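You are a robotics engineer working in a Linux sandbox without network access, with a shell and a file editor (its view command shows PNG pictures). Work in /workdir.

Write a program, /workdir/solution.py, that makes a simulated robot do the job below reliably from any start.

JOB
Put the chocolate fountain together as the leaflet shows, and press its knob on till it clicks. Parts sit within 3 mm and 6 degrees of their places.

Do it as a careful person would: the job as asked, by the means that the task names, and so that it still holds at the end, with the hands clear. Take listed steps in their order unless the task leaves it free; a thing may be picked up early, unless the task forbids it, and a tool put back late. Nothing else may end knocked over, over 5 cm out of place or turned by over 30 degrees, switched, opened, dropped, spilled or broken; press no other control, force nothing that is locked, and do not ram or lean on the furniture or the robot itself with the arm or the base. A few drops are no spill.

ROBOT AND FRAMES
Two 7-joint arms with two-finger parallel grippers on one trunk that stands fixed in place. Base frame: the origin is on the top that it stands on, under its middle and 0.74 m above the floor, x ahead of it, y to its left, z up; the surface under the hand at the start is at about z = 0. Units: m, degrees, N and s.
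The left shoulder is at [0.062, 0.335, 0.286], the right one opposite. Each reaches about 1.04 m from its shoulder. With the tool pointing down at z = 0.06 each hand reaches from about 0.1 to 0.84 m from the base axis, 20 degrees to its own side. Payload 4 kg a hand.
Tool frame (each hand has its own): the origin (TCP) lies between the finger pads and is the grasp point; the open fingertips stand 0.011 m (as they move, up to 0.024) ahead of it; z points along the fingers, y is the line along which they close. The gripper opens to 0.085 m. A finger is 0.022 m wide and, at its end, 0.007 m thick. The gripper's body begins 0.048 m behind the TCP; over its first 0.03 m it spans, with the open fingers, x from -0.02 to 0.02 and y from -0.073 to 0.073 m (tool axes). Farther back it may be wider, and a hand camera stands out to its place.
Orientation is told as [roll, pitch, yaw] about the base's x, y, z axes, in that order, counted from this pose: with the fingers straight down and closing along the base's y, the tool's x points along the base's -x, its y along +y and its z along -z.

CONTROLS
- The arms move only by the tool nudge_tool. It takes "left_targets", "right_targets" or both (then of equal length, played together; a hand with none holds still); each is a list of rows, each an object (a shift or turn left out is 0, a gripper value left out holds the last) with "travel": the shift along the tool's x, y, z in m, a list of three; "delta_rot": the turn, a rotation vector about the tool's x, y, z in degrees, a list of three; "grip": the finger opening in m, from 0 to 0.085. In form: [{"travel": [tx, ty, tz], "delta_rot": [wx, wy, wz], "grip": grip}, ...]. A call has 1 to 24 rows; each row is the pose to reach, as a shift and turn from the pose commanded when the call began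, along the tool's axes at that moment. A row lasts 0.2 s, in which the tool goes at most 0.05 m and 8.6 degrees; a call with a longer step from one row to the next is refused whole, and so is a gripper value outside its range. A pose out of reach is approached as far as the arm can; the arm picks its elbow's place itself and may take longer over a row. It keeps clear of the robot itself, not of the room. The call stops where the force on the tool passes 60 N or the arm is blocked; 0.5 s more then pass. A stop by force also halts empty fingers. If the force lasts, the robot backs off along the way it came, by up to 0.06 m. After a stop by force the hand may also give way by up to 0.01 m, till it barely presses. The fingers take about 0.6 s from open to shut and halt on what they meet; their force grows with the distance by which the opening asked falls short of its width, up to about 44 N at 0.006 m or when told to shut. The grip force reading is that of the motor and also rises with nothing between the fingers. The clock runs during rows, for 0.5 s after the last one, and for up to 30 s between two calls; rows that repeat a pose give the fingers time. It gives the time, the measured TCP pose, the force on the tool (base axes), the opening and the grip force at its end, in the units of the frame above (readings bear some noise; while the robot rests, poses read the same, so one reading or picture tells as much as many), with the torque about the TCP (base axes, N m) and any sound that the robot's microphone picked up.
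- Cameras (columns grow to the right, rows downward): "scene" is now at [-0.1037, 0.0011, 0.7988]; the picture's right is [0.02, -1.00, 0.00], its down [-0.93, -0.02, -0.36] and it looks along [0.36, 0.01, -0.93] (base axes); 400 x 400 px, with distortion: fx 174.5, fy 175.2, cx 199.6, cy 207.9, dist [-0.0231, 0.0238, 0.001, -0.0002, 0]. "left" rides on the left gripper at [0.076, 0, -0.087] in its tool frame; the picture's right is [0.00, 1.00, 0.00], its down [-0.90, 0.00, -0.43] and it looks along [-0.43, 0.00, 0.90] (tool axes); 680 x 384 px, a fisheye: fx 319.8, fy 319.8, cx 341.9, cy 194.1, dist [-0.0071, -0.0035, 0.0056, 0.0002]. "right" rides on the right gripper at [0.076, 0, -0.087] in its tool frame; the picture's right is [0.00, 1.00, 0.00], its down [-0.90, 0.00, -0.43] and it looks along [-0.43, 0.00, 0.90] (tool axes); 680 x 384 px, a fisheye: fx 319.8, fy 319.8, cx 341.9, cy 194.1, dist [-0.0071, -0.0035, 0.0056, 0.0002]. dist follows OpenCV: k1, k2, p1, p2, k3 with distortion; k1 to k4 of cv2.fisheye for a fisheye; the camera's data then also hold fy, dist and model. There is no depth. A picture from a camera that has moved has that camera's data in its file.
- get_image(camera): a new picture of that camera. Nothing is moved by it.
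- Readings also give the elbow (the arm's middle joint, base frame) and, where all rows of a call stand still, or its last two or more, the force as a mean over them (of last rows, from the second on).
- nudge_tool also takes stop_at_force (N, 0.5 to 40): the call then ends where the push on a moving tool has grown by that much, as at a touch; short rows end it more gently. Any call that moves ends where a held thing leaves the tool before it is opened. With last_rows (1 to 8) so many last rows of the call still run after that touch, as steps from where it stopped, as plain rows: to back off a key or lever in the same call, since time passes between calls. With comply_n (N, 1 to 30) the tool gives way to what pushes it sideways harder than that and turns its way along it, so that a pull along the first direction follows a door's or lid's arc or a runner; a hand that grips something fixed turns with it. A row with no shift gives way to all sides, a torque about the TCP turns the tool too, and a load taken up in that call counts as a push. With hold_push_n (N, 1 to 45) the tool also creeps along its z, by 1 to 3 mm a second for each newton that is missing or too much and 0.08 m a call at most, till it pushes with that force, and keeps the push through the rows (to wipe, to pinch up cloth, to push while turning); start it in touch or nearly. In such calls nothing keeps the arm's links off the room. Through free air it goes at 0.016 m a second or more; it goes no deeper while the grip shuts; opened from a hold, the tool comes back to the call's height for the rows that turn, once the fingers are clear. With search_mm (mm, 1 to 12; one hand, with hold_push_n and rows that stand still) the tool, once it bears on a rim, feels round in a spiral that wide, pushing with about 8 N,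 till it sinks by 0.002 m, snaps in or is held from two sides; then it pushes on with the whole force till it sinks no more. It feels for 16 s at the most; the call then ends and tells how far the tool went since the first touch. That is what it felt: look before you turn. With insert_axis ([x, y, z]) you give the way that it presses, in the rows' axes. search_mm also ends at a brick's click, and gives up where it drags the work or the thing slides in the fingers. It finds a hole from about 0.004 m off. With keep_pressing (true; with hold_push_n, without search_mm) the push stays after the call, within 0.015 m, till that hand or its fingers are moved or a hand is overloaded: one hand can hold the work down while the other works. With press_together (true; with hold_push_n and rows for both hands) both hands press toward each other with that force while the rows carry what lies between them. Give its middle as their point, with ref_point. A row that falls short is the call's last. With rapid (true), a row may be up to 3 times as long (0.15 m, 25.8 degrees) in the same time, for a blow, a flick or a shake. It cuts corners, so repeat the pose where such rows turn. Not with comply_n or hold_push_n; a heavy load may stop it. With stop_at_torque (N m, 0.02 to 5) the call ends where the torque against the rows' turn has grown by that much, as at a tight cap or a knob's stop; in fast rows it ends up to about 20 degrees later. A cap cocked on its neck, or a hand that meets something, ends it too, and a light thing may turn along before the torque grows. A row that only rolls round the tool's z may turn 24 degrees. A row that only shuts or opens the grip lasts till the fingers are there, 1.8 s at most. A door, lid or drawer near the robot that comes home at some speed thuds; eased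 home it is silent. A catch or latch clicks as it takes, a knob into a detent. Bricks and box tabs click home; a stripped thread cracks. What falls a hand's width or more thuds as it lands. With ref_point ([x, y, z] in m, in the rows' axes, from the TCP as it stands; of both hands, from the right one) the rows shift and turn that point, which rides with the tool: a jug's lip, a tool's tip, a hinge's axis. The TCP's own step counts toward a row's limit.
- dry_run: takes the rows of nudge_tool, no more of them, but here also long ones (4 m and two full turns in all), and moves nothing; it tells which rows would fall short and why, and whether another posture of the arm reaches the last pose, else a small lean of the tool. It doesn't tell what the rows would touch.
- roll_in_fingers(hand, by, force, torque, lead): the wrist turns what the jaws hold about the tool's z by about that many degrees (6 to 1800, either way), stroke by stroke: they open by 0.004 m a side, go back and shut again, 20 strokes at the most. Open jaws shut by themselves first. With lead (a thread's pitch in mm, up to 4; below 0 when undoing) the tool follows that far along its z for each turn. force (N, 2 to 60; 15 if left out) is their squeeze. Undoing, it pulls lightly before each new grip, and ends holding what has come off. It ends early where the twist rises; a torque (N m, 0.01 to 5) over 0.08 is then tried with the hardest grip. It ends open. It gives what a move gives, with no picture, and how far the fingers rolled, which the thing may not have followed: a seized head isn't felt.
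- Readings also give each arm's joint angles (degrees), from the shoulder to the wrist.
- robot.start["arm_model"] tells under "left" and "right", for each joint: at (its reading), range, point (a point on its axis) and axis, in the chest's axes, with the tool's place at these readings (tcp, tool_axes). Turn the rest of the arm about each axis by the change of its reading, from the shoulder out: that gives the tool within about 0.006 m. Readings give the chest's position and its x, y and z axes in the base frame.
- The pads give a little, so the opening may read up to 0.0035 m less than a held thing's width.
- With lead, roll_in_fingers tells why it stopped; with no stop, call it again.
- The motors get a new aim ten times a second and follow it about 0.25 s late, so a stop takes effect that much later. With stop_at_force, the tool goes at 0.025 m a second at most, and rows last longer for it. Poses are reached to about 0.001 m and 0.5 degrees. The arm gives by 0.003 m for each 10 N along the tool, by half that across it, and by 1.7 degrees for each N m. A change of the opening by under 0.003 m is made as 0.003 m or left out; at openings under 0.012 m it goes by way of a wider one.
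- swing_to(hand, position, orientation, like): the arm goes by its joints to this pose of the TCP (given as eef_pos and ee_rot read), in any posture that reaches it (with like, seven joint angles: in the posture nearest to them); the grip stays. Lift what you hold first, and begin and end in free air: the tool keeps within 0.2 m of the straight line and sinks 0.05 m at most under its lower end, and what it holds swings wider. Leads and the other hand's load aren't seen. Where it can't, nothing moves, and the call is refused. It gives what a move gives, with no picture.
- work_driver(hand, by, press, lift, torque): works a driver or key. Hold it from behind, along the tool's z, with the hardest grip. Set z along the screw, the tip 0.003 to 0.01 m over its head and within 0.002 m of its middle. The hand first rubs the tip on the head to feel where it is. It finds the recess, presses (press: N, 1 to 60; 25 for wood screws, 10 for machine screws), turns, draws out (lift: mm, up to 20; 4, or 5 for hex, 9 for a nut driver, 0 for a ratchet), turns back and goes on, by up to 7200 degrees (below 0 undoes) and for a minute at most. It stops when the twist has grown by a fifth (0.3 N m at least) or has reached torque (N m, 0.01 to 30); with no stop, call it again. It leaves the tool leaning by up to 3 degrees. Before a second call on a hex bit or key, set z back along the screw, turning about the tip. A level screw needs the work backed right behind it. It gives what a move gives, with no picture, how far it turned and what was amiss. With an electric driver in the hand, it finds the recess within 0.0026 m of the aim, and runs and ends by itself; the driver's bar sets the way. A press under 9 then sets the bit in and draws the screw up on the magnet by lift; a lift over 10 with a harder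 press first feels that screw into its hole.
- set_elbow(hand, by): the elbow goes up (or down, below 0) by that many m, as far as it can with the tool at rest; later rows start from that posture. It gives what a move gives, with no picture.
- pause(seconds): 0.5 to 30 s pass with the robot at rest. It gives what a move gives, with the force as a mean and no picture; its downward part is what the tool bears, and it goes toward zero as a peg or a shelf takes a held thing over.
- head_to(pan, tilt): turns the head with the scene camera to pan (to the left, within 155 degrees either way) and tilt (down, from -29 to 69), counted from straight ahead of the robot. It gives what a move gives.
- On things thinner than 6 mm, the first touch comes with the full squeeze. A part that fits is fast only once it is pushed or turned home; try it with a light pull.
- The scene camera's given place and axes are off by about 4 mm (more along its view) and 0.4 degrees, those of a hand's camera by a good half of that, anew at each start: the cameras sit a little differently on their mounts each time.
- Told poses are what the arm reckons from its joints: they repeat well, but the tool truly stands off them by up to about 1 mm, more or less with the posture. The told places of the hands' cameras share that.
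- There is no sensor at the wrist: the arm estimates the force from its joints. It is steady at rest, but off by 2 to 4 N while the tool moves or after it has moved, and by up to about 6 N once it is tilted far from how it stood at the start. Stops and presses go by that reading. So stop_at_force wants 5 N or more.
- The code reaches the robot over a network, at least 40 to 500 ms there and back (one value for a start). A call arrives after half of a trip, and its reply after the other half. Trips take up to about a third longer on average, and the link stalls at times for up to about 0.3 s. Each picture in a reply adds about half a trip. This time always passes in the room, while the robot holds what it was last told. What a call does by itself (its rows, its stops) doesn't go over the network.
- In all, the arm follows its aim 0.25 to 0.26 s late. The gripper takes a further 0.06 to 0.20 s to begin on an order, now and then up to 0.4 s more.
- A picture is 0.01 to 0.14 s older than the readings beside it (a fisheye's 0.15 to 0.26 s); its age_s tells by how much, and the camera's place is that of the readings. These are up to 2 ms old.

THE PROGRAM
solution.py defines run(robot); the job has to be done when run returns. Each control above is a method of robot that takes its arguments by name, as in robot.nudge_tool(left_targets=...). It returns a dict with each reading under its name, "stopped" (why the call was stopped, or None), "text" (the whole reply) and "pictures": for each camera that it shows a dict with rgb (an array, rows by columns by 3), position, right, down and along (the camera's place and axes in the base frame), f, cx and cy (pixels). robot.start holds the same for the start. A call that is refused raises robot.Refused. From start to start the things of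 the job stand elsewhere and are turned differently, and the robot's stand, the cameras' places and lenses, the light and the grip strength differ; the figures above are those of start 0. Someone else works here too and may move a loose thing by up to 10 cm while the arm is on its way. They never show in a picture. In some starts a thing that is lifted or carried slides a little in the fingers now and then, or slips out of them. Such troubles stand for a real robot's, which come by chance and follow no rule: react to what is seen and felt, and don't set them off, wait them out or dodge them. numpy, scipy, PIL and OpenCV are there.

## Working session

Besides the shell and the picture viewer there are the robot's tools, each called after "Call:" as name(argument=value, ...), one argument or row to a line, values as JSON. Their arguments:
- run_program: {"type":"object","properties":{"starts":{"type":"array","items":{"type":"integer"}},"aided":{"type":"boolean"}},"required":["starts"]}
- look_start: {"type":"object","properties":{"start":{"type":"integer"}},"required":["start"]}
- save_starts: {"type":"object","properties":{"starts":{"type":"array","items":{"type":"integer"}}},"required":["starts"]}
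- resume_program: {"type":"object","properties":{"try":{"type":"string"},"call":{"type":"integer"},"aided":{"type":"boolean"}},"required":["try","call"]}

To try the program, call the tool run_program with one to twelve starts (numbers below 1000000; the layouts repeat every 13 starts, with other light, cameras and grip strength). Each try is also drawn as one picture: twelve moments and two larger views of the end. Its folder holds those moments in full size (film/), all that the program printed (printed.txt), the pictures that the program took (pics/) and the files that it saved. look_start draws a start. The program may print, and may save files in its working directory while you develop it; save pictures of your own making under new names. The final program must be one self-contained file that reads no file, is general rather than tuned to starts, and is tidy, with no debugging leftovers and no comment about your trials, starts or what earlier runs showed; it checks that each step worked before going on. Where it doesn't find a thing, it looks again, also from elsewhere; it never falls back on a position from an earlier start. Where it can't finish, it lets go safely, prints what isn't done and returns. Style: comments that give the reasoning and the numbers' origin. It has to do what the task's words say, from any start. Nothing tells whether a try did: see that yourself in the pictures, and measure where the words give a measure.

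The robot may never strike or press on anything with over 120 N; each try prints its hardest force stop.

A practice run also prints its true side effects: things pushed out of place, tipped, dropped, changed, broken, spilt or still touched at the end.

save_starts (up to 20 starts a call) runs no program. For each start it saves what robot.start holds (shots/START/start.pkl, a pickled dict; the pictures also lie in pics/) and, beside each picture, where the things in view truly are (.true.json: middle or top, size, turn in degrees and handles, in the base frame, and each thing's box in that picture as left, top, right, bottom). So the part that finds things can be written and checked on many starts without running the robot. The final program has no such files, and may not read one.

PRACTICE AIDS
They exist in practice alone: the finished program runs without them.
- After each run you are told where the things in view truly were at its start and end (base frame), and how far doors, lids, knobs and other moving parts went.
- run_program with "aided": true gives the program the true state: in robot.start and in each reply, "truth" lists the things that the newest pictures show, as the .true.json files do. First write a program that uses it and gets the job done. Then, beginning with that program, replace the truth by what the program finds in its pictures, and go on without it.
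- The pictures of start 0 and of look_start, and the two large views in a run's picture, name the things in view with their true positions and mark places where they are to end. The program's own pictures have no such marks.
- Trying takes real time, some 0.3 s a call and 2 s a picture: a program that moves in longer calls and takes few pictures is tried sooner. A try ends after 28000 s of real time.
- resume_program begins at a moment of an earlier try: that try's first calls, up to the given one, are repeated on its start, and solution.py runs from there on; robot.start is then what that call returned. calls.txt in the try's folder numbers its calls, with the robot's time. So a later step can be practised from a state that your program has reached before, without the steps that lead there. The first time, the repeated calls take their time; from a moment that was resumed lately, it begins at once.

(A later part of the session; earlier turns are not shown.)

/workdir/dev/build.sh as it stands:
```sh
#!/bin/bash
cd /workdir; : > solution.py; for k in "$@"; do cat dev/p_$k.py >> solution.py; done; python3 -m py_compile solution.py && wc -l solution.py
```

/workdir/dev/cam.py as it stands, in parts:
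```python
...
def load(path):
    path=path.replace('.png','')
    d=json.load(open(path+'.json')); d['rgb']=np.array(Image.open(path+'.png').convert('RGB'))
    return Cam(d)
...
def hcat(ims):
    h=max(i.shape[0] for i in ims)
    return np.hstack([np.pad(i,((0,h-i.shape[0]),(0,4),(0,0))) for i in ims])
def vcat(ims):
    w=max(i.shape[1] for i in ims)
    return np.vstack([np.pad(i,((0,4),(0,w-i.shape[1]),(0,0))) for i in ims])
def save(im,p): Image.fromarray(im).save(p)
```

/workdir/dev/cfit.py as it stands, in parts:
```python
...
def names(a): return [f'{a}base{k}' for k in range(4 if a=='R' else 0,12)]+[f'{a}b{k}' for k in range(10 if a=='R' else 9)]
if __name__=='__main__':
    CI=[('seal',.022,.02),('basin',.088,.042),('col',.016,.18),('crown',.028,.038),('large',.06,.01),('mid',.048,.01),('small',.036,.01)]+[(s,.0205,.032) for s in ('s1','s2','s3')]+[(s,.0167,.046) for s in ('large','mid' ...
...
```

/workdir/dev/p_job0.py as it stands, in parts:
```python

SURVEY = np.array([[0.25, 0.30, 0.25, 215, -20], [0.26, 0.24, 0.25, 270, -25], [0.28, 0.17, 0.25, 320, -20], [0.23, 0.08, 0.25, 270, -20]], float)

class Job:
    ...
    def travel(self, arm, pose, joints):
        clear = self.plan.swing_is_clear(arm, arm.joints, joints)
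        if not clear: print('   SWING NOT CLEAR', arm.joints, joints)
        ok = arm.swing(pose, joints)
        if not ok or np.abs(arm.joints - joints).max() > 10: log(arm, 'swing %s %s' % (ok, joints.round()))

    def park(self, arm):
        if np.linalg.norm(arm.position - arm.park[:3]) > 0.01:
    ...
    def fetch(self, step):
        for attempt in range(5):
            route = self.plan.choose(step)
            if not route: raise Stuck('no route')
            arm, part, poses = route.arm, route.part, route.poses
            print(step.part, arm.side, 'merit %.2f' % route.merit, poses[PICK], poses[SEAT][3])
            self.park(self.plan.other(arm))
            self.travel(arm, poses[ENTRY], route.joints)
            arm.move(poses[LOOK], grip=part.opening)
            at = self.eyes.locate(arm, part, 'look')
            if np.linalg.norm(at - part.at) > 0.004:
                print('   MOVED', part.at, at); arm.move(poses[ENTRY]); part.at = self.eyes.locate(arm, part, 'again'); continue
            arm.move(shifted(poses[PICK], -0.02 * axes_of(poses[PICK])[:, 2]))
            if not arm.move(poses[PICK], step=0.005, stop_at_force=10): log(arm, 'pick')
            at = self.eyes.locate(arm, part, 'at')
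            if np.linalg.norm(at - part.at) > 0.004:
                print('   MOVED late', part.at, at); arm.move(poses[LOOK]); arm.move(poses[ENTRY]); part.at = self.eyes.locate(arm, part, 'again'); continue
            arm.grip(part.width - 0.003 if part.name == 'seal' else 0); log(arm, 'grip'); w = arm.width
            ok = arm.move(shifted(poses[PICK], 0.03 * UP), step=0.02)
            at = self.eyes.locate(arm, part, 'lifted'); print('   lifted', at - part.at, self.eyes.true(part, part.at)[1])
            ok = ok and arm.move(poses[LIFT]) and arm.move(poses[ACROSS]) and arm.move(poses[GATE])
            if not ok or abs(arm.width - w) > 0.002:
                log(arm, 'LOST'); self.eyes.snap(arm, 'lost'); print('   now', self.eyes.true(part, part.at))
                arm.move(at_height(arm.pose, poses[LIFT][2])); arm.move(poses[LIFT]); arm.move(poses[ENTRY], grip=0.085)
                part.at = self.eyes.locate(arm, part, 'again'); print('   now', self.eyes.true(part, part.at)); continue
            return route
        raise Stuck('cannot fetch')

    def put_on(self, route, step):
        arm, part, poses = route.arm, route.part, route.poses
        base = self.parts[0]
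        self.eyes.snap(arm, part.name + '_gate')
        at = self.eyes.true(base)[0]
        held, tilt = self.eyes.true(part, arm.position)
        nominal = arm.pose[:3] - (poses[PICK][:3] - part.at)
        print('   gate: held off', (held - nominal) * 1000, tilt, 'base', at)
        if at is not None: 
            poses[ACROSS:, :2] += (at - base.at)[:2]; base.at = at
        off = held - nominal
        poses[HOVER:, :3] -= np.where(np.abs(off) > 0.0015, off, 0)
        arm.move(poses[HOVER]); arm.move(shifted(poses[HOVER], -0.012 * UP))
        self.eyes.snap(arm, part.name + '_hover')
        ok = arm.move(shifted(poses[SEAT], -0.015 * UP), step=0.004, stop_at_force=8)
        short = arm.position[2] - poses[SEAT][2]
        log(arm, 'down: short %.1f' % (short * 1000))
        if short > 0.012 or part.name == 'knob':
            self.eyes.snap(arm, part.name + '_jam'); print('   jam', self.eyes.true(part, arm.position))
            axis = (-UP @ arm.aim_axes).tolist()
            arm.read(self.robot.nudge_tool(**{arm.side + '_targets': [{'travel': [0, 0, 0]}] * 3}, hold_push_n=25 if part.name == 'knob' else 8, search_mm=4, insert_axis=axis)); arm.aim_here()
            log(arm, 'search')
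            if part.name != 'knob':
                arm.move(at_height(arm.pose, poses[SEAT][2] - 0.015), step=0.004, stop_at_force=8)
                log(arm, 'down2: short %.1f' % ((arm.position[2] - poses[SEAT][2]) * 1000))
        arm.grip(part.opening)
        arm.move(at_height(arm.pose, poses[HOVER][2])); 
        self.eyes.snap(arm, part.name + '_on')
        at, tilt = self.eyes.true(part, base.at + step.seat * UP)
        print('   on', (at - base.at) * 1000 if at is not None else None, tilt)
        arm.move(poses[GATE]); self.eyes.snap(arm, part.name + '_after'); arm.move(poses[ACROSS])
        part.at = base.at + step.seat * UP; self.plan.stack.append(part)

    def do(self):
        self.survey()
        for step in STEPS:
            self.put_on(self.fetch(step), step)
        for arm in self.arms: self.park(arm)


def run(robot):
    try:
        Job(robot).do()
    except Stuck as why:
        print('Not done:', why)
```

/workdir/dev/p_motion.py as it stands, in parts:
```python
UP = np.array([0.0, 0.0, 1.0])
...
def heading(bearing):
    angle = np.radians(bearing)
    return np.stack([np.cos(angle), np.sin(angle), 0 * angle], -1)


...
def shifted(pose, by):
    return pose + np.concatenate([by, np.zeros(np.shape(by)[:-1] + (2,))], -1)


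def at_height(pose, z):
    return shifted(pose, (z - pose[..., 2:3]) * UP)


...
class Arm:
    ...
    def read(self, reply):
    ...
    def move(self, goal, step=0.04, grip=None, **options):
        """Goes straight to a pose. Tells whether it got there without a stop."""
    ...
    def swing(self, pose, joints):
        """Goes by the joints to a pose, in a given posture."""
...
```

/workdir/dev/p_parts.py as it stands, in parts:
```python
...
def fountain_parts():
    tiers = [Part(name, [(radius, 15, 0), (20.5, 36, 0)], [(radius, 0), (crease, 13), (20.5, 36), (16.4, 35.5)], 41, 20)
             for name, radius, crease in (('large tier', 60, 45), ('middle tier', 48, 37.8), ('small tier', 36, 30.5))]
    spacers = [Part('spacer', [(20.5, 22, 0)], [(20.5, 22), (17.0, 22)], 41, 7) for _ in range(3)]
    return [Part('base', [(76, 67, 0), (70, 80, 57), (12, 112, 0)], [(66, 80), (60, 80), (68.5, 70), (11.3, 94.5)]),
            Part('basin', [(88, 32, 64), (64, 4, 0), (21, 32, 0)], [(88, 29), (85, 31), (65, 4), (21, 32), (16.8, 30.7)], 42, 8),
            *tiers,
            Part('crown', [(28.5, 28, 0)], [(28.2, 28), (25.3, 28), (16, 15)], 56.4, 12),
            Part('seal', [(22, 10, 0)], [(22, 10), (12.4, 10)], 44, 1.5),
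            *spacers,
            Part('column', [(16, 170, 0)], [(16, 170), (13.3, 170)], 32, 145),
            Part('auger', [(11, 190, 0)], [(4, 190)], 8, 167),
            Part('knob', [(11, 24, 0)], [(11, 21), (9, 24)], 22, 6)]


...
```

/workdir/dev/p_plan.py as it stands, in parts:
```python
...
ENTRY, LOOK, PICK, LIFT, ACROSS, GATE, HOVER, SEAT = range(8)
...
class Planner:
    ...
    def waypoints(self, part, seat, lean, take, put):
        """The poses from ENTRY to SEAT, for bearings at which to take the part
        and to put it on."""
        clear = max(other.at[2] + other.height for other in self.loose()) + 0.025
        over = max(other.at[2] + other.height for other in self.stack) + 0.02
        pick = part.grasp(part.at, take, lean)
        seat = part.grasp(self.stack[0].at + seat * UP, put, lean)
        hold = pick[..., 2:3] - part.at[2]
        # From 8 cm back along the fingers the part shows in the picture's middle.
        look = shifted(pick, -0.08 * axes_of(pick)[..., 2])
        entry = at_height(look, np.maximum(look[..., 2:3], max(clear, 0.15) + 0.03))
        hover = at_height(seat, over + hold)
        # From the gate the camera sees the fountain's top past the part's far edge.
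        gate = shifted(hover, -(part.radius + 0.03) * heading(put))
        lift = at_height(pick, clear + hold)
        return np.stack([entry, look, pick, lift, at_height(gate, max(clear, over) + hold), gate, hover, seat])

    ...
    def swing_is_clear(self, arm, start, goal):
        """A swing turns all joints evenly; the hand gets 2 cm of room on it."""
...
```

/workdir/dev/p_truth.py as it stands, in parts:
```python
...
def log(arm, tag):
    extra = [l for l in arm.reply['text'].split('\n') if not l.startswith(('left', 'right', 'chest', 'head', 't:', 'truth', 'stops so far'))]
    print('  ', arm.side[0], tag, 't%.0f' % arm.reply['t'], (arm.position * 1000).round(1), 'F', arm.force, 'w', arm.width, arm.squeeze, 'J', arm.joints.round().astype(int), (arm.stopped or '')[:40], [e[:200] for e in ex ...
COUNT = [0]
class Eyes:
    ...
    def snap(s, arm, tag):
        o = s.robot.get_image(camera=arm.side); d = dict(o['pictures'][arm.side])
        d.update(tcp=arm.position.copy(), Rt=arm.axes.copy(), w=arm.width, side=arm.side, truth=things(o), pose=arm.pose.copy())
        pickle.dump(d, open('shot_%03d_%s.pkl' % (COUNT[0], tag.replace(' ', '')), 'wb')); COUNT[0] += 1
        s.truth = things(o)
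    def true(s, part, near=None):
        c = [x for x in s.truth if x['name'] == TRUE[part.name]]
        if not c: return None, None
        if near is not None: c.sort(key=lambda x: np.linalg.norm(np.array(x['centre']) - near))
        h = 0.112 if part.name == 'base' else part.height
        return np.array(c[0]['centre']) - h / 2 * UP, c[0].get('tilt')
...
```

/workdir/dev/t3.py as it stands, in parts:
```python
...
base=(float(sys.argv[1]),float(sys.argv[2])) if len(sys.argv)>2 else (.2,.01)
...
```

```bash
cd /workdir; sed -i 's/\[e\[:200\] for e in extra\] or/[e[:200] for e in extra if not e.startswith("stopped in")] or/' dev/p_truth.py; cat > dev/pr.sh <<'EOF'
#!/bin/bash
sed -E -e 's/stopped in row [0-9]+ \((left|right) hand\): the force.*/FORCE/; s/ +/ /g' runs/$1*/printed.txt | cut -c1-${2:-200}
EOF
dev/pr.sh 006
```

```text
 l surveyed t16 [229.9 80. 250.1] F [0.2 1. 0.6] w 0.0851 0.1 J [ -1 -7 -36 127 -27 50 71] 
 r swing True [ -6. 1. 1. 120. -10. 76. 155.] t36 [ 250.5 -299.9 249.9] F [-0.1 0.1 1.4] w 0.0851 0.0 J [-20 2 -14 120 -9 76 155] 
 r surveyed t46 [229.1 -80. 249.5] F [ 0.4 0.4 -0.5] w 0.0851 0.0 J [-18 -9 -50 126 -30 52 75] 
seal right merit 1.75 [ 0.1532 0.1949 0.0357 50. -15. ] 110.0
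 r grip t74 [153.2 194.3 36.1] F [-1.7 0. 2.1] w 0.0433 18.6 J [ 75 44 -15 102 43 29 -71] 
 lifted [0. 0.001 0.03 ] 0
 gate: held off [-3.4851 2.3401 1. ] 0 base [ 0.204 -0.008 0. ]
 r down: short 21.6 t87 [208.3 -13. 117.3] F [0. 1.3 0.4] w 0.0433 17.9 J [ 12 30 -56 128 32 26 20] stopped in row 10 (right hand): the forc ["FORCE
 jam (array([ 0.206, -0.009, 0.093]), 8)
 r search t93 [205.5 -13. 94.9] F [-0.9 0.2 2.2] w 0.0429 17.0 J [ 18 32 -50 130 36 22 17] stopped in row 3 (right hand): it sank a ['the right tool went since the first touch: [-0.0009, -0.0004, -0.0
 r down2: short -0.8 t94 [205.8 -12.5 94.9] F [0. 1.4 1.4] w 0.0429 17.1 J [ 18 32 -49 130 36 21 17] FORCE
 on [-1. 0. 70.] 0
basin left merit 2.43 [ 0.238 0.3555 0.0429 230. -25. ] 230.0
 l grip t118 [237.9 355.3 43. ] F [-0.7 2. 0.6] w 0.0407 27.7 J [-55 42 -40 135 22 35 127] 
 lifted [0. 0. 0.03] 0
 gate: held off [0.1511 0.6068 0. ] 0 base [ 0.204 -0.008 0. ]
 l down: short 0.5 t132 [206.9 -4.7 113.4] F [-0.1 0. -1.5] w 0.0407 27.9 J [ 10 34 -49 125 2 25 76] FORCE
 on [ 0. 0. 80.] 0
auger left merit 2.94 [ 0.305 0.197 0.2017 240. 0. ] 240.0
 l grip t148 [305.4 196.5 202.1] F [-0.3 1.3 3. ] w 0.0081 28.1 J [ -90 -15 -103 122 -18 56 118] 
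 lifted [0. 0.001 0.029] 0
 gate: held off [-0.5 0.493 -1. ] 0 base [ 0.204 -0.008 0. ]
 l down: short 0.6 t160 [204.3 -8.7 286.3] F [-0.1 0.3 0.3] w 0.0081 27.9 J [-59 -32 -91 98 -32 83 92] FORCE
 on [-1. 0. 94.] 0
column left merit 2.67 [ 0.23 0.197 0.1786 210. 0. ] 210.0
 l grip t177 [230. 196.9 178.9] F [-0.3 1.1 -0.1] w 0.0318 28.1 J [-10 0 -47 134 0 46 114] 
 lifted [0. 0. 0.03] 0
 gate: held off [ 0.1628 -0. -0. ] 0 base [ 0.204 -0.008 0. ]
 l down: short 0.2 t199 [204. -9. 262.8] F [ 0.7 0.3 -0.5] w 0.0318 28.3 J [ 22 20 -59 102 18 69 64] FORCE
 on [ 0. 0. 94.] 0
spacer right merit 1.66 [ 0.162 -0.2249 0.0387 140. -56. ] 120.0
 r grip t225 [ 162.1 -224.6 38.7] F [-0.7 1.3 1.6] w 0.0407 27.1 J [-31 60 -26 132 -7 41 154] 
 lifted [0. 0. 0.03] 0
 gate: held off [3.1851 1.7776 1. ] 0 base [ 0.204 -0.008 0. ]
 r down: short 0.1 t246 [205.8 -17.1 140.8] F [0.6 0.6 2.7] w 0.0407 27.4 J [-16 48 -48 135 -56 27 151] stopped in row 14 (right hand): the forc ["FORCE
 on [ -2. -2. 112.] 0
large tier right merit 1.95 [ 0.2876 -0.1959 0.0517 120. -56. ] 120.0
 r grip t264 [ 287.8 -196.1 51.4] F [-1.4 1.8 1.5] w 0.0403 27.5 J [-32 57 -25 121 -26 48 155] 
 lifted [0. 0. 0.03] 0
 gate: held off [ 0. -0.0577 1. ] 0 base [ 0.204 -0.008 0. ]
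 r down: short 1.7 t284 [208. -15.4 163.4] F [0.3 0.5 3.4] w 0.0403 27.6 J [-13 41 -43 134 -58 35 150] stopped in row 21 (right hand): the forc ["FORCE
 on [ 0. 0. 122.] 0
spacer right merit 2.33 [ 0.1615 -0.1584 0.0399 140. -50. ] 120.0
 r grip t302 [ 161.1 -158.5 39.7] F [-0.4 -0.4 2.1] w 0.0407 28.0 J [-25 62 -40 136 -2 27 133] 
 lifted [0. 0. 0.03] 0
 gate: held off [3.0001 1.6223 1. ] 0 base [ 0.204 -0.008 0. ]
 r down: short 1.6 t319 [205.2 -16.7 187.5] F [-2.1 1.4 2.8] w 0.0407 27.7 J [-22 39 -62 133 -37 28 120] stopped in row 17 (right hand): the forc ["FORCE
 on [ -2. -2. 158.] 0
middle tier right merit 2.28 [ 0.2996 -0.3234 0.0543 130. -40. ] 110.0
 r grip t338 [ 299.4 -323.2 54.3] F [-0.8 0.8 1.2] w 0.0407 27.5 J [-39 47 -25 116 -4 53 149] 
 lifted [0. 0. 0.03] 0
 gate: held off [2.4569 0.5283 1. ] 0 base [ 0.204 -0.008 0. ]
 r down: short 3.2 t356 [203.5 -14.2 211.5] F [-1.9 0.1 1.6] w 0.0407 27.7 J [-18 17 -58 134 -48 33 113] stopped in row 16 (right hand): the forc ["FORCE
 on [ -2. 0. 168.] 0
spacer right merit 1.51 [ 0.1604 -0.2804 0.0413 220. -40. ] 120.0
 r grip t375 [ 160.2 -280.7 41.4] F [-2.2 -0.3 3.2] w 0.0407 27.8 J [ 14 48 -28 132 26 49 153] 
 lifted [-0.001 0.001 0.031] 1
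 gate: held off [ 3.638 10.4418 1. ] 0 base [ 0.204 -0.008 0. ]
 r down: short 63.3 t389 [203.7 -24. 294.6] F [0.1 0.5 1.7] w 0.0407 28.0 J [ -3 4 -33 121 -43 64 113] stopped in row 10 (right hand): the forc ["FORCE
 jam (array([ 0.201, -0.018, 0.264]), 2)
 r search t407 [203.6 -24. 294.4] F [ 1.2 1.2 11.1] w 0.0407 27.4 J [ -3 3 -32 121 -44 64 113] ['the right tool went since the first touch: [-0.001, 0.0001, 0.0]']
 r down2: short 62.1 t408 [203.9 -23.1 293.4] F [-0.1 1.8 1.9] w 0.0411 27.8 J [ -2 4 -33 121 -43 64 112] FORCE
 on [ -1. -1. 158.] 0
small tier right merit 2.39 [ 0.234 -0.3912 0.0543 170. -40. ] 110.0
 SWING NOT CLEAR [ -7.1 2.1 -27.7 113.5 -39.7 76.8 112.9] [-44.9753 40.9891 -47.9344 104.3691 18.9655 88.1492 156.3016]
 r grip t426 [ 234.4 -390.9 54. ] F [-0.6 0.8 1.3] w 0.0403 27.6 J [-43 53 -42 118 30 66 148] 
 lifted [0. 0.001 0.03 ] 0
 gate: held off [ 4.9883 4.4561 -1. ] 3 base [ 0.204 -0.008 0. ]
 r down: short 61.8 t438 [202.3 -18.9 314.1] F [ 0.4 -0.2 1.2] w 0.04 27.4 J [-56 -14 -70 122 -55 78 117] FORCE
 jam (array([ 0.201, -0.013, 0.269]), 2)
 r search t455 [202.6 -17.6 313.7] F [ 0.3 0. 10.2] w 0.04 28.0 J [-55 -11 -72 122 -53 75 116] ['the right tool went since the first touch: [-0.0003, 0.0014, -0.0002]']
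 r down2: short 61.7 t457 [201.9 -18.1 314. ] F [-1.7 0.3 3.1] w 0.04 27.5 J [-54 -12 -70 122 -54 75 115] FORCE
 on [ -2. -5. 269.] 2
crown right merit 2.68 [ 0.16 -0.3548 0.0442 160. -40. ] 120.0
 r grip t474 [ 159.9 -355.2 44.3] F [-1.5 0.7 0.7] w 0.0555 27.9 J [-48 53 -42 133 31 52 137] 
 lifted [0. 0.001 0.029] 0
 gate: held off [ 3.0807 3.4402 -0. ] 1 base [ 0.204 -0.008 0. ]
 r down: short 48.5 t486 [204.2 -14.9 326.7] F [-0.2 0.3 2. ] w 0.0533 22.0 J [-41 8 -77 115 -36 64 101] FORCE
 jam (array([ 0.2 , -0.013, 0.301]), 20)
 r search t503 [207.4 -13.9 320.7] F [-3.4 5. 10.5] w 0.0529 26.3 J [-37 10 -75 115 -34 62 100] ['the right tool went since the first touch: [0.0033, 0.0016, -0.0055]']
 r down2: short 42.2 t505 [207.8 -13.1 320.4] F [-0.1 -0.2 1.6] w 0.0522 23.8 J [-37 11 -75 115 -34 62 100] FORCE
 on [-171. 137. 10.] 75
knob right merit 2.44 [ 0.2173 -0.2893 0.0423 170. -35. ] 120.0
 r grip t521 [ 217.5 -289.5 42.6] F [-0.4 0.4 0.1] w 0.0211 28.1 J [-36 59 -56 127 36 57 121] 
 lifted [0. 0.001 0.031] 0
 gate: held off [4.0813 5.6217 2. ] 0 base [ 0.204 -0.009 0. ]
 r down: short 11.1 t532 [204.7 -20.3 317.4] F [0.6 1.9 3.1] w 0.0211 28.0 J [-45 14 -91 115 -23 58 86] FORCE
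 jam (array([ 0.202, -0.014, 0.287]), 0)
 r search t549 [203.9 -20.5 316.8] F [-0.1 1. 10.4] w 0.0211 27.7 J [-46 14 -92 115 -24 57 86] ['the right tool went since the first touch: [-0.0005, 0.0004, -0.0004]']
 on [ -3. -5. 287.] 2
```

View /workdir/runs/006_start1/film.png

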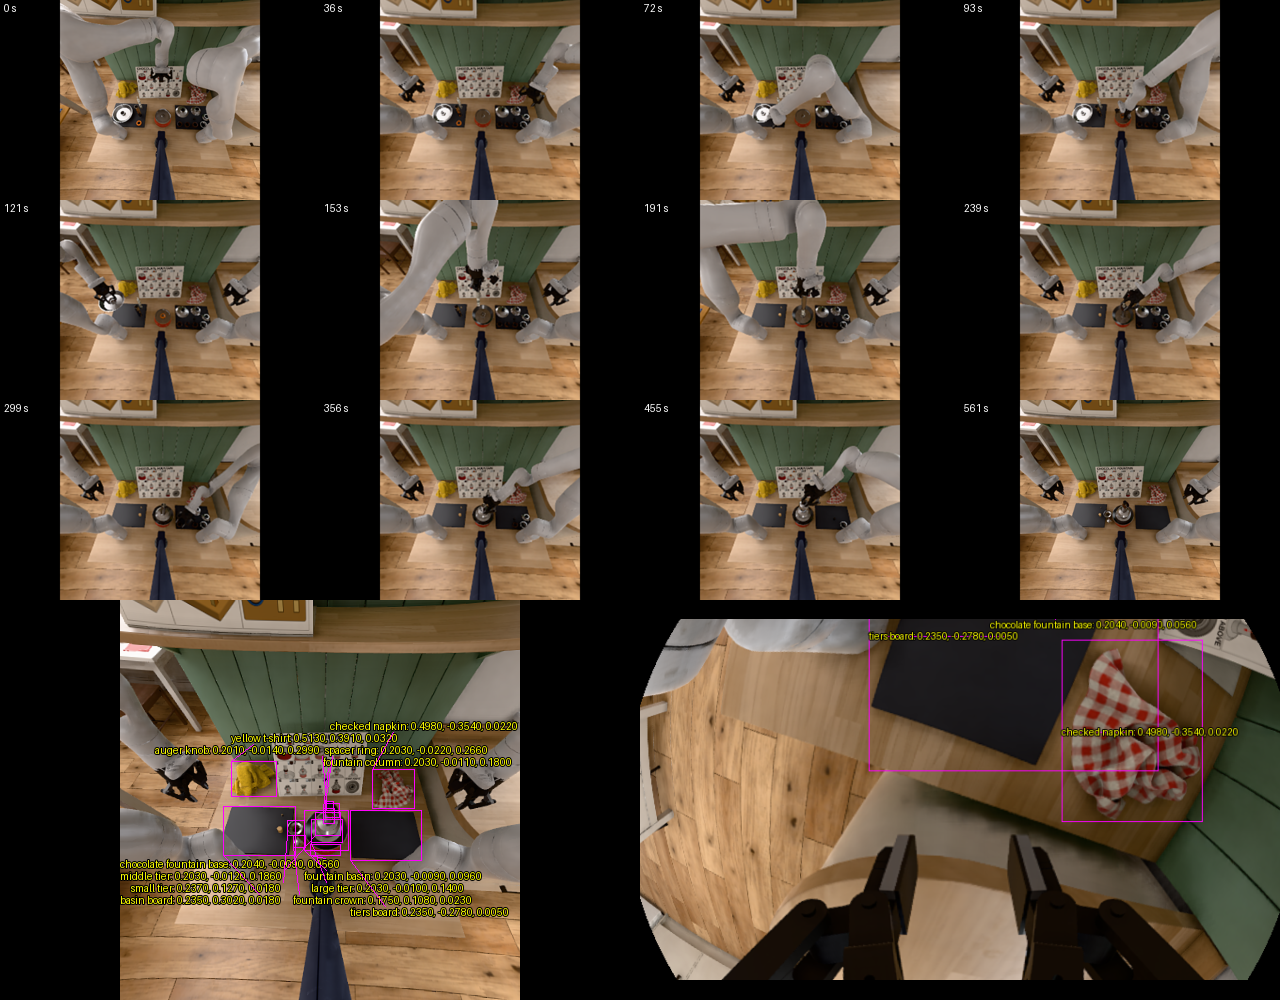

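```bash
cd /workdir; cat > dev/shots.py <<'EOF'
import sys,pickle,glob,os,re; sys.path.insert(0,'dev')
from cam import *
def files(run,pat): return [f for f in sorted(glob.glob(f'runs/{run}*/shot_*.pkl')) if re.search(pat,os.path.basename(f))]
def sh(run,name): 
    f=(glob.glob(f'runs/{run}*/shot_{name}.pkl') or files(run,name))[0]
    return pickle.load(open(f,'rb'))
def sheet(fs,out,cols=3,scale=1.0,gamma=1.0,crop=None):
    ims=[]
    for f in fs:
        im=pickle.load(open(f,'rb'))['rgb']
        if crop: im=im[crop[1]:crop[3],crop[0]:crop[2]]
        im=cv2.resize(np.ascontiguousarray(im),None,fx=scale,fy=scale,interpolation=cv2.INTER_CUBIC if scale>1 else cv2.INTER_AREA)
        im=(255*(im/255.)**gamma).astype(np.uint8)
        cv2.putText(im,f.split('/')[1][:3]+os.path.basename(f)[4:-4],(4,14),0,0.5,(255,255,0),1); ims.append(im)
    save(vcat([hcat(ims[i:i+cols]) for i in range(0,len(ims),cols)]),out)
if __name__=='__main__':
    crop=tuple(map(int,os.environ['CROP'].split(','))) if 'CROP' in os.environ else None
    sheet([f for r in sys.argv[1].split(',') for f in files(r,sys.argv[4])],'pics/s.png',int(sys.argv[2]),float(sys.argv[3]),float(os.environ.get('G',1)),crop)
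EOF
CROP=140,0,540,384 python3 dev/shots.py 006 4 0.9 '(seal|basin|auger|column)_(look|at|gate|hover)'
```

```text
(no output)
```

View /workdir/pics/s.png

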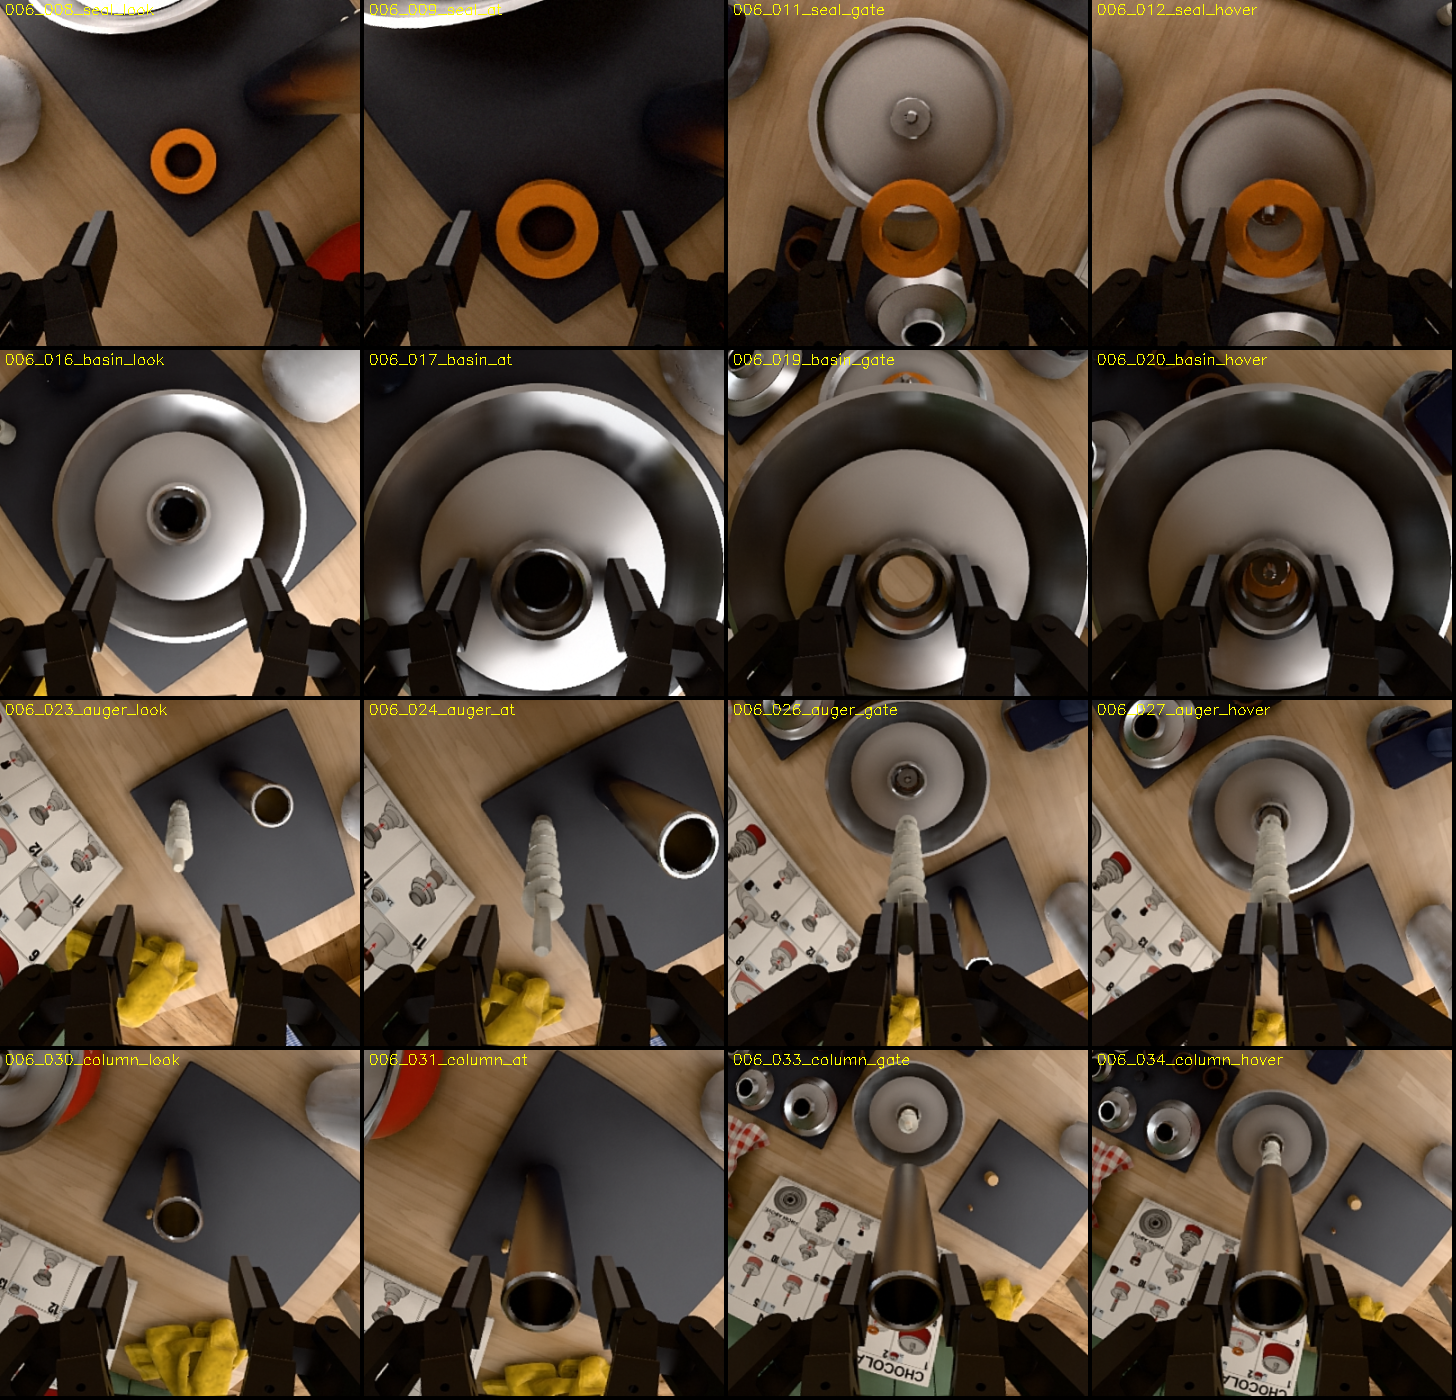

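```bash
cd /workdir; CROP=170,0,510,384 python3 dev/shots.py 006 5 0.9 '(03[7-9]_sp|04._(sp|la)|05._(mi|la)|06._mi|crown|knob).*_(look|at|gate|hover|on)'
```

```text
(no output)
```

View /workdir/pics/s.png

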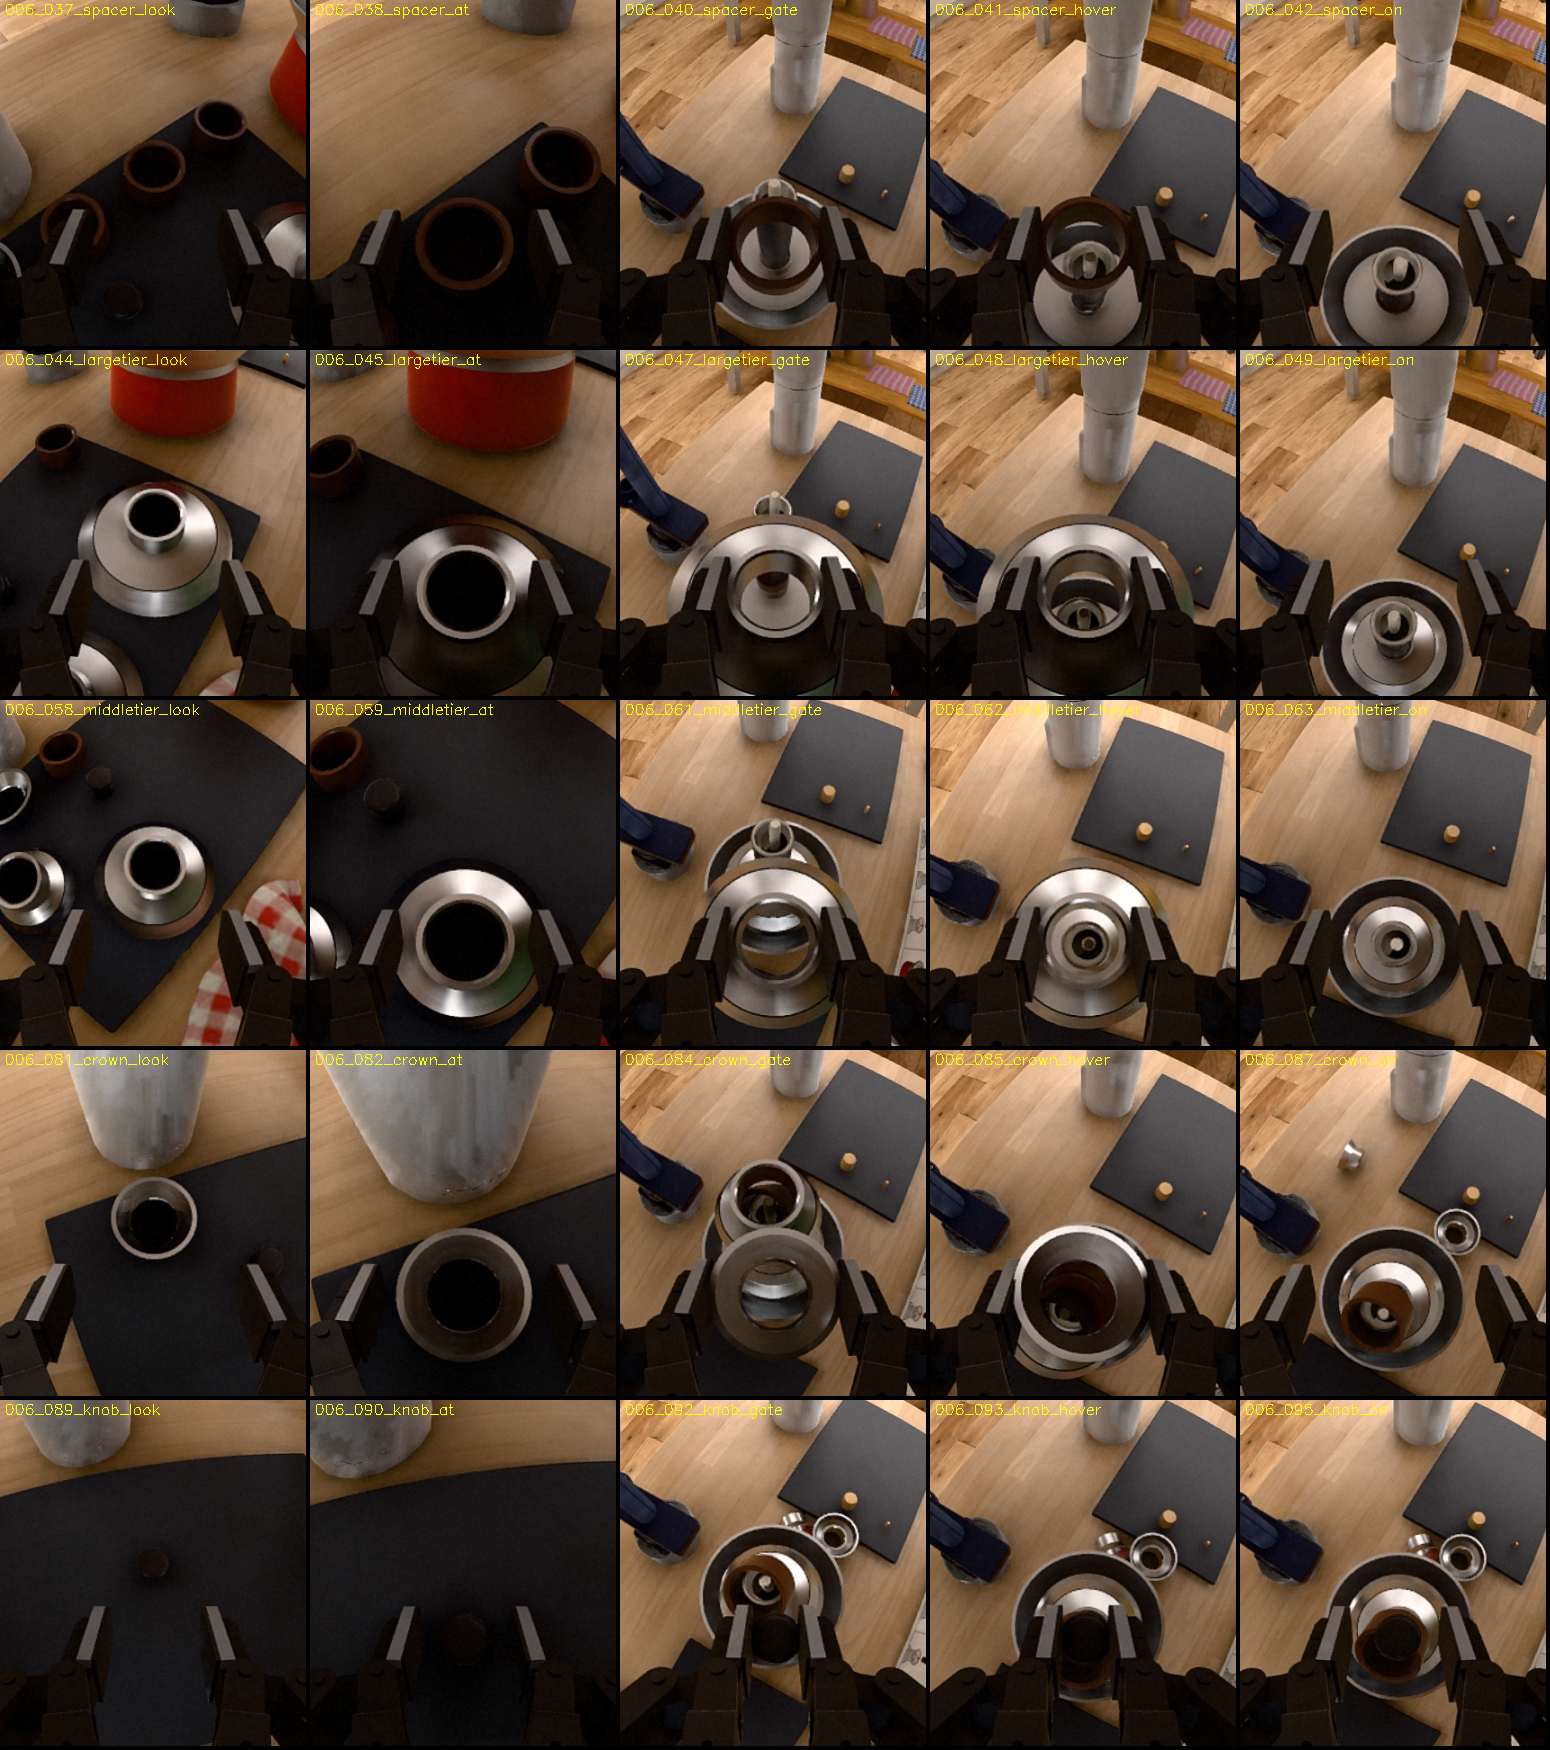

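```bash
cd /workdir; python3 - <<'EOF'
s=open('dev/p_parts.py').read()
for a,b in (("0.120,","0.122,"),("0.156,","0.158,"),("0.164,","0.168,"),("0.200,","0.204,"),("0.208,","0.214,"),("0.244,","0.250,"),("0.276,","0.270,")):
    s=s.replace(a,b)
open('dev/p_parts.py','w').write(s)
s=open('dev/p_plan.py').read()
s=s.replace("gate = shifted(hover, -(part.radius + 0.03) * heading(put))","gate = shifted(hover, -min(part.radius + 0.035 - lean / 3000, 0.105) * heading(put))")
open('dev/p_plan.py','w').write(s)
s=open('dev/p_job0.py').read()
s=s.replace('''        if not clear: print('   SWING NOT CLEAR', arm.joints, joints)
''','''        if not clear:
            via = self.plan.swing_is_clear(arm, arm.joints, arm.parked), self.plan.swing_is_clear(arm, arm.parked, joints)
            print('   SWING NOT CLEAR', arm.joints, joints, via)
            if all(via): arm.swing(arm.park, arm.parked)
''')
s=s.replace("nominal = arm.pose[:3] - (poses[PICK][:3] - part.at)","nominal = arm.pose[:3] - (poses[SEAT][:3] - base.at - step.seat * UP)")
s=s.replace('''        poses[HOVER:, :3] -= np.where''','''        if part.name == 'knob':
            auger = self.eyes.true(self.parts[-2])[0]; print('   auger', auger)
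            if auger is not None: poses[HOVER:, :2] += 2 * (auger - base.at)[:2]
        poses[HOVER:, :3] -= np.where''')
s=s.replace("        self.eyes.snap(arm, part.name + '_hover')\n","        self.eyes.snap(arm, part.name + '_hover')\n        held, tilt = self.eyes.true(part, arm.position)\n        if held is not None: print('   hover: held off', ((held - arm.pose[:3] + poses[SEAT][:3] - base.at - step.seat * UP) * 1000).round(1), tilt)\n")
s=s.replace("if short > 0.012 or","if short > 0.004 or").replace("hold_push_n=25","hold_push_n=32")
s=s.replace("""        arm.move(at_height(arm.pose, poses[HOVER][2])); 
        self.eyes.snap(arm, part.name + '_on')
""","""        arm.move(at_height(arm.pose, poses[HOVER][2])); arm.move(poses[GATE]); self.eyes.snap(arm, part.name + '_after')
""").replace("arm.move(poses[GATE]); self.eyes.snap(arm, part.name + '_after'); arm.move(poses[ACROSS])","if poses[ACROSS][2] > poses[GATE][2]: arm.move(poses[ACROSS])")
s=s.replace("arm.move(poses[HOVER]); arm.move(shifted(poses[HOVER], -0.012 * UP))","arm.move(poses[HOVER])")
s=s.replace("ok = ok and arm.move(poses[LIFT]) and arm.move(poses[ACROSS]) and arm.move(poses[GATE])","ok = ok and arm.move(poses[LIFT]) and arm.move(poses[ACROSS]) and (poses[ACROSS][2] == poses[GATE][2] or arm.move(poses[GATE]))")
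s=s.replace("print('   gate: held off', (held - nominal) * 1000,","print('   gate: held off', ((held - nominal) * 1000).round(1),")
s=s.replace("            self.put_on(self.fetch(step), step)\n","            self.put_on(self.fetch(step), step); print('   clock', time.time() - T0)\n").replace("SURVEY =","import time; T0 = time.time()\nSURVEY =",1)
s=s.replace("        print('Not done:', why)\n","        print('Not done:', why)\n    print('.' + '\\n.' * 30)\n")
open('dev/p_job0.py','w').write(s)
EOF
dev/build.sh head motion parts plan truth job0; python3 dev/t3.py | cut -c1-130; python3 dev/t3.py .225 -.008 | cut -c1-130 | grep -E 'NONE|False'; python3 dev/t3.py .185 .028 | grep -E 'NONE|False'
```

```text
681 solution.py
[-26. -14.   1. 120.   0.  74. 137.] [1.]
[-25. -14.   1. 120.   0.  74. 136.] [1.]
seal [0.155 0.197] right 3.4s merit 1.76 [ 50. -15.] 110.0 [ 65.  26. -31.  90.  27.  59. -55.] swing True [-15.   5. -66. 118. -1
   park clear True
basin [0.235 0.352] left 0.5s merit 2.49 [220. -25.] 230.0 [-70.  16. -57. 112.   2.  81. 150.] swing True [-28.  18. -65. 112. -1
auger [0.305 0.197] left 0.7s merit 2.89 [230.   0.] 230.0 [ 29.  -2.   1. 113.   0.  68. 102.] swing True [ 43.   3. -17.  84.   
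column [0.23  0.197] left 0.9s merit 2.70 [210.   0.] 210.0 [-16. -13. -42. 123.  -9.  66. 128.] swing True [  6.  16. -74.  68.  
   park clear True
spacer [ 0.155 -0.219] right 4.0s merit 1.57 [130. -56.] 120.0 [-66.  52. -63. 125.   3.  69. 125.] swing True [-50.  36. -87. 118
large tier [ 0.283 -0.188] right 1.6s merit 2.03 [120. -56.] 120.0 [-57.  55. -60. 111.  -3.  68. 120.] swing True [-54.  34. -84.
spacer [ 0.155 -0.153] right 0.8s merit 2.46 [150. -50.] 120.0 [-38.  50. -65. 120.   3.  66. 119.] swing True [-50.  29. -87. 116
middle tier [ 0.295 -0.318] right 0.9s merit 2.33 [130. -40.] 110.0 [-42.  35. -26. 103.  -7.  79. 149.] swing True [-38.  -7. -45
spacer [ 0.155 -0.285] right 3.4s merit 1.51 [220. -40.] 120.0 [ 12.  28. -31. 118.  11.  78. 168.] swing True [ -1.   2. -22. 113
small tier [ 0.227 -0.39 ] right 0.6s merit 2.56 [170. -40.] 110.0 [-45.  41. -48. 104.  19.  88. 156.] swing False [-48.  -9. -54
crown [ 0.155 -0.353] right 0.5s merit 2.69 [160. -40.] 120.0 [-64.  46. -71. 119.  21.  83. 135.] swing True [-52.  19. -88. 112.
Step(part='knob', seat=0.27, leans=(-25, -35, -15, 0)) NONE
Step(part='knob', seat=0.27, leans=(-25, -35, -15, 0)) NONE
Step(part='knob', seat=0.27, leans=(-25, -35, -15, 0)) NONE
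```

```bash
cd /workdir; sed -i "s/(9, 24)\], 22, 6)/(9, 24)], 22, 11)/; s/Step('knob', 0.270/Step('knob', 0.272/" dev/p_parts.py; dev/build.sh head motion parts plan truth job0; python3 dev/t3.py | cut -c1-130 | tail -1
```

```text
681 solution.py
knob [ 0.21  -0.288] right 2.5s merit 2.24 [160. -35.] 120.0 [-44.  35. -56. 115.  10.  75. 141.] swing True [-46.   5. -75. 110. 
```

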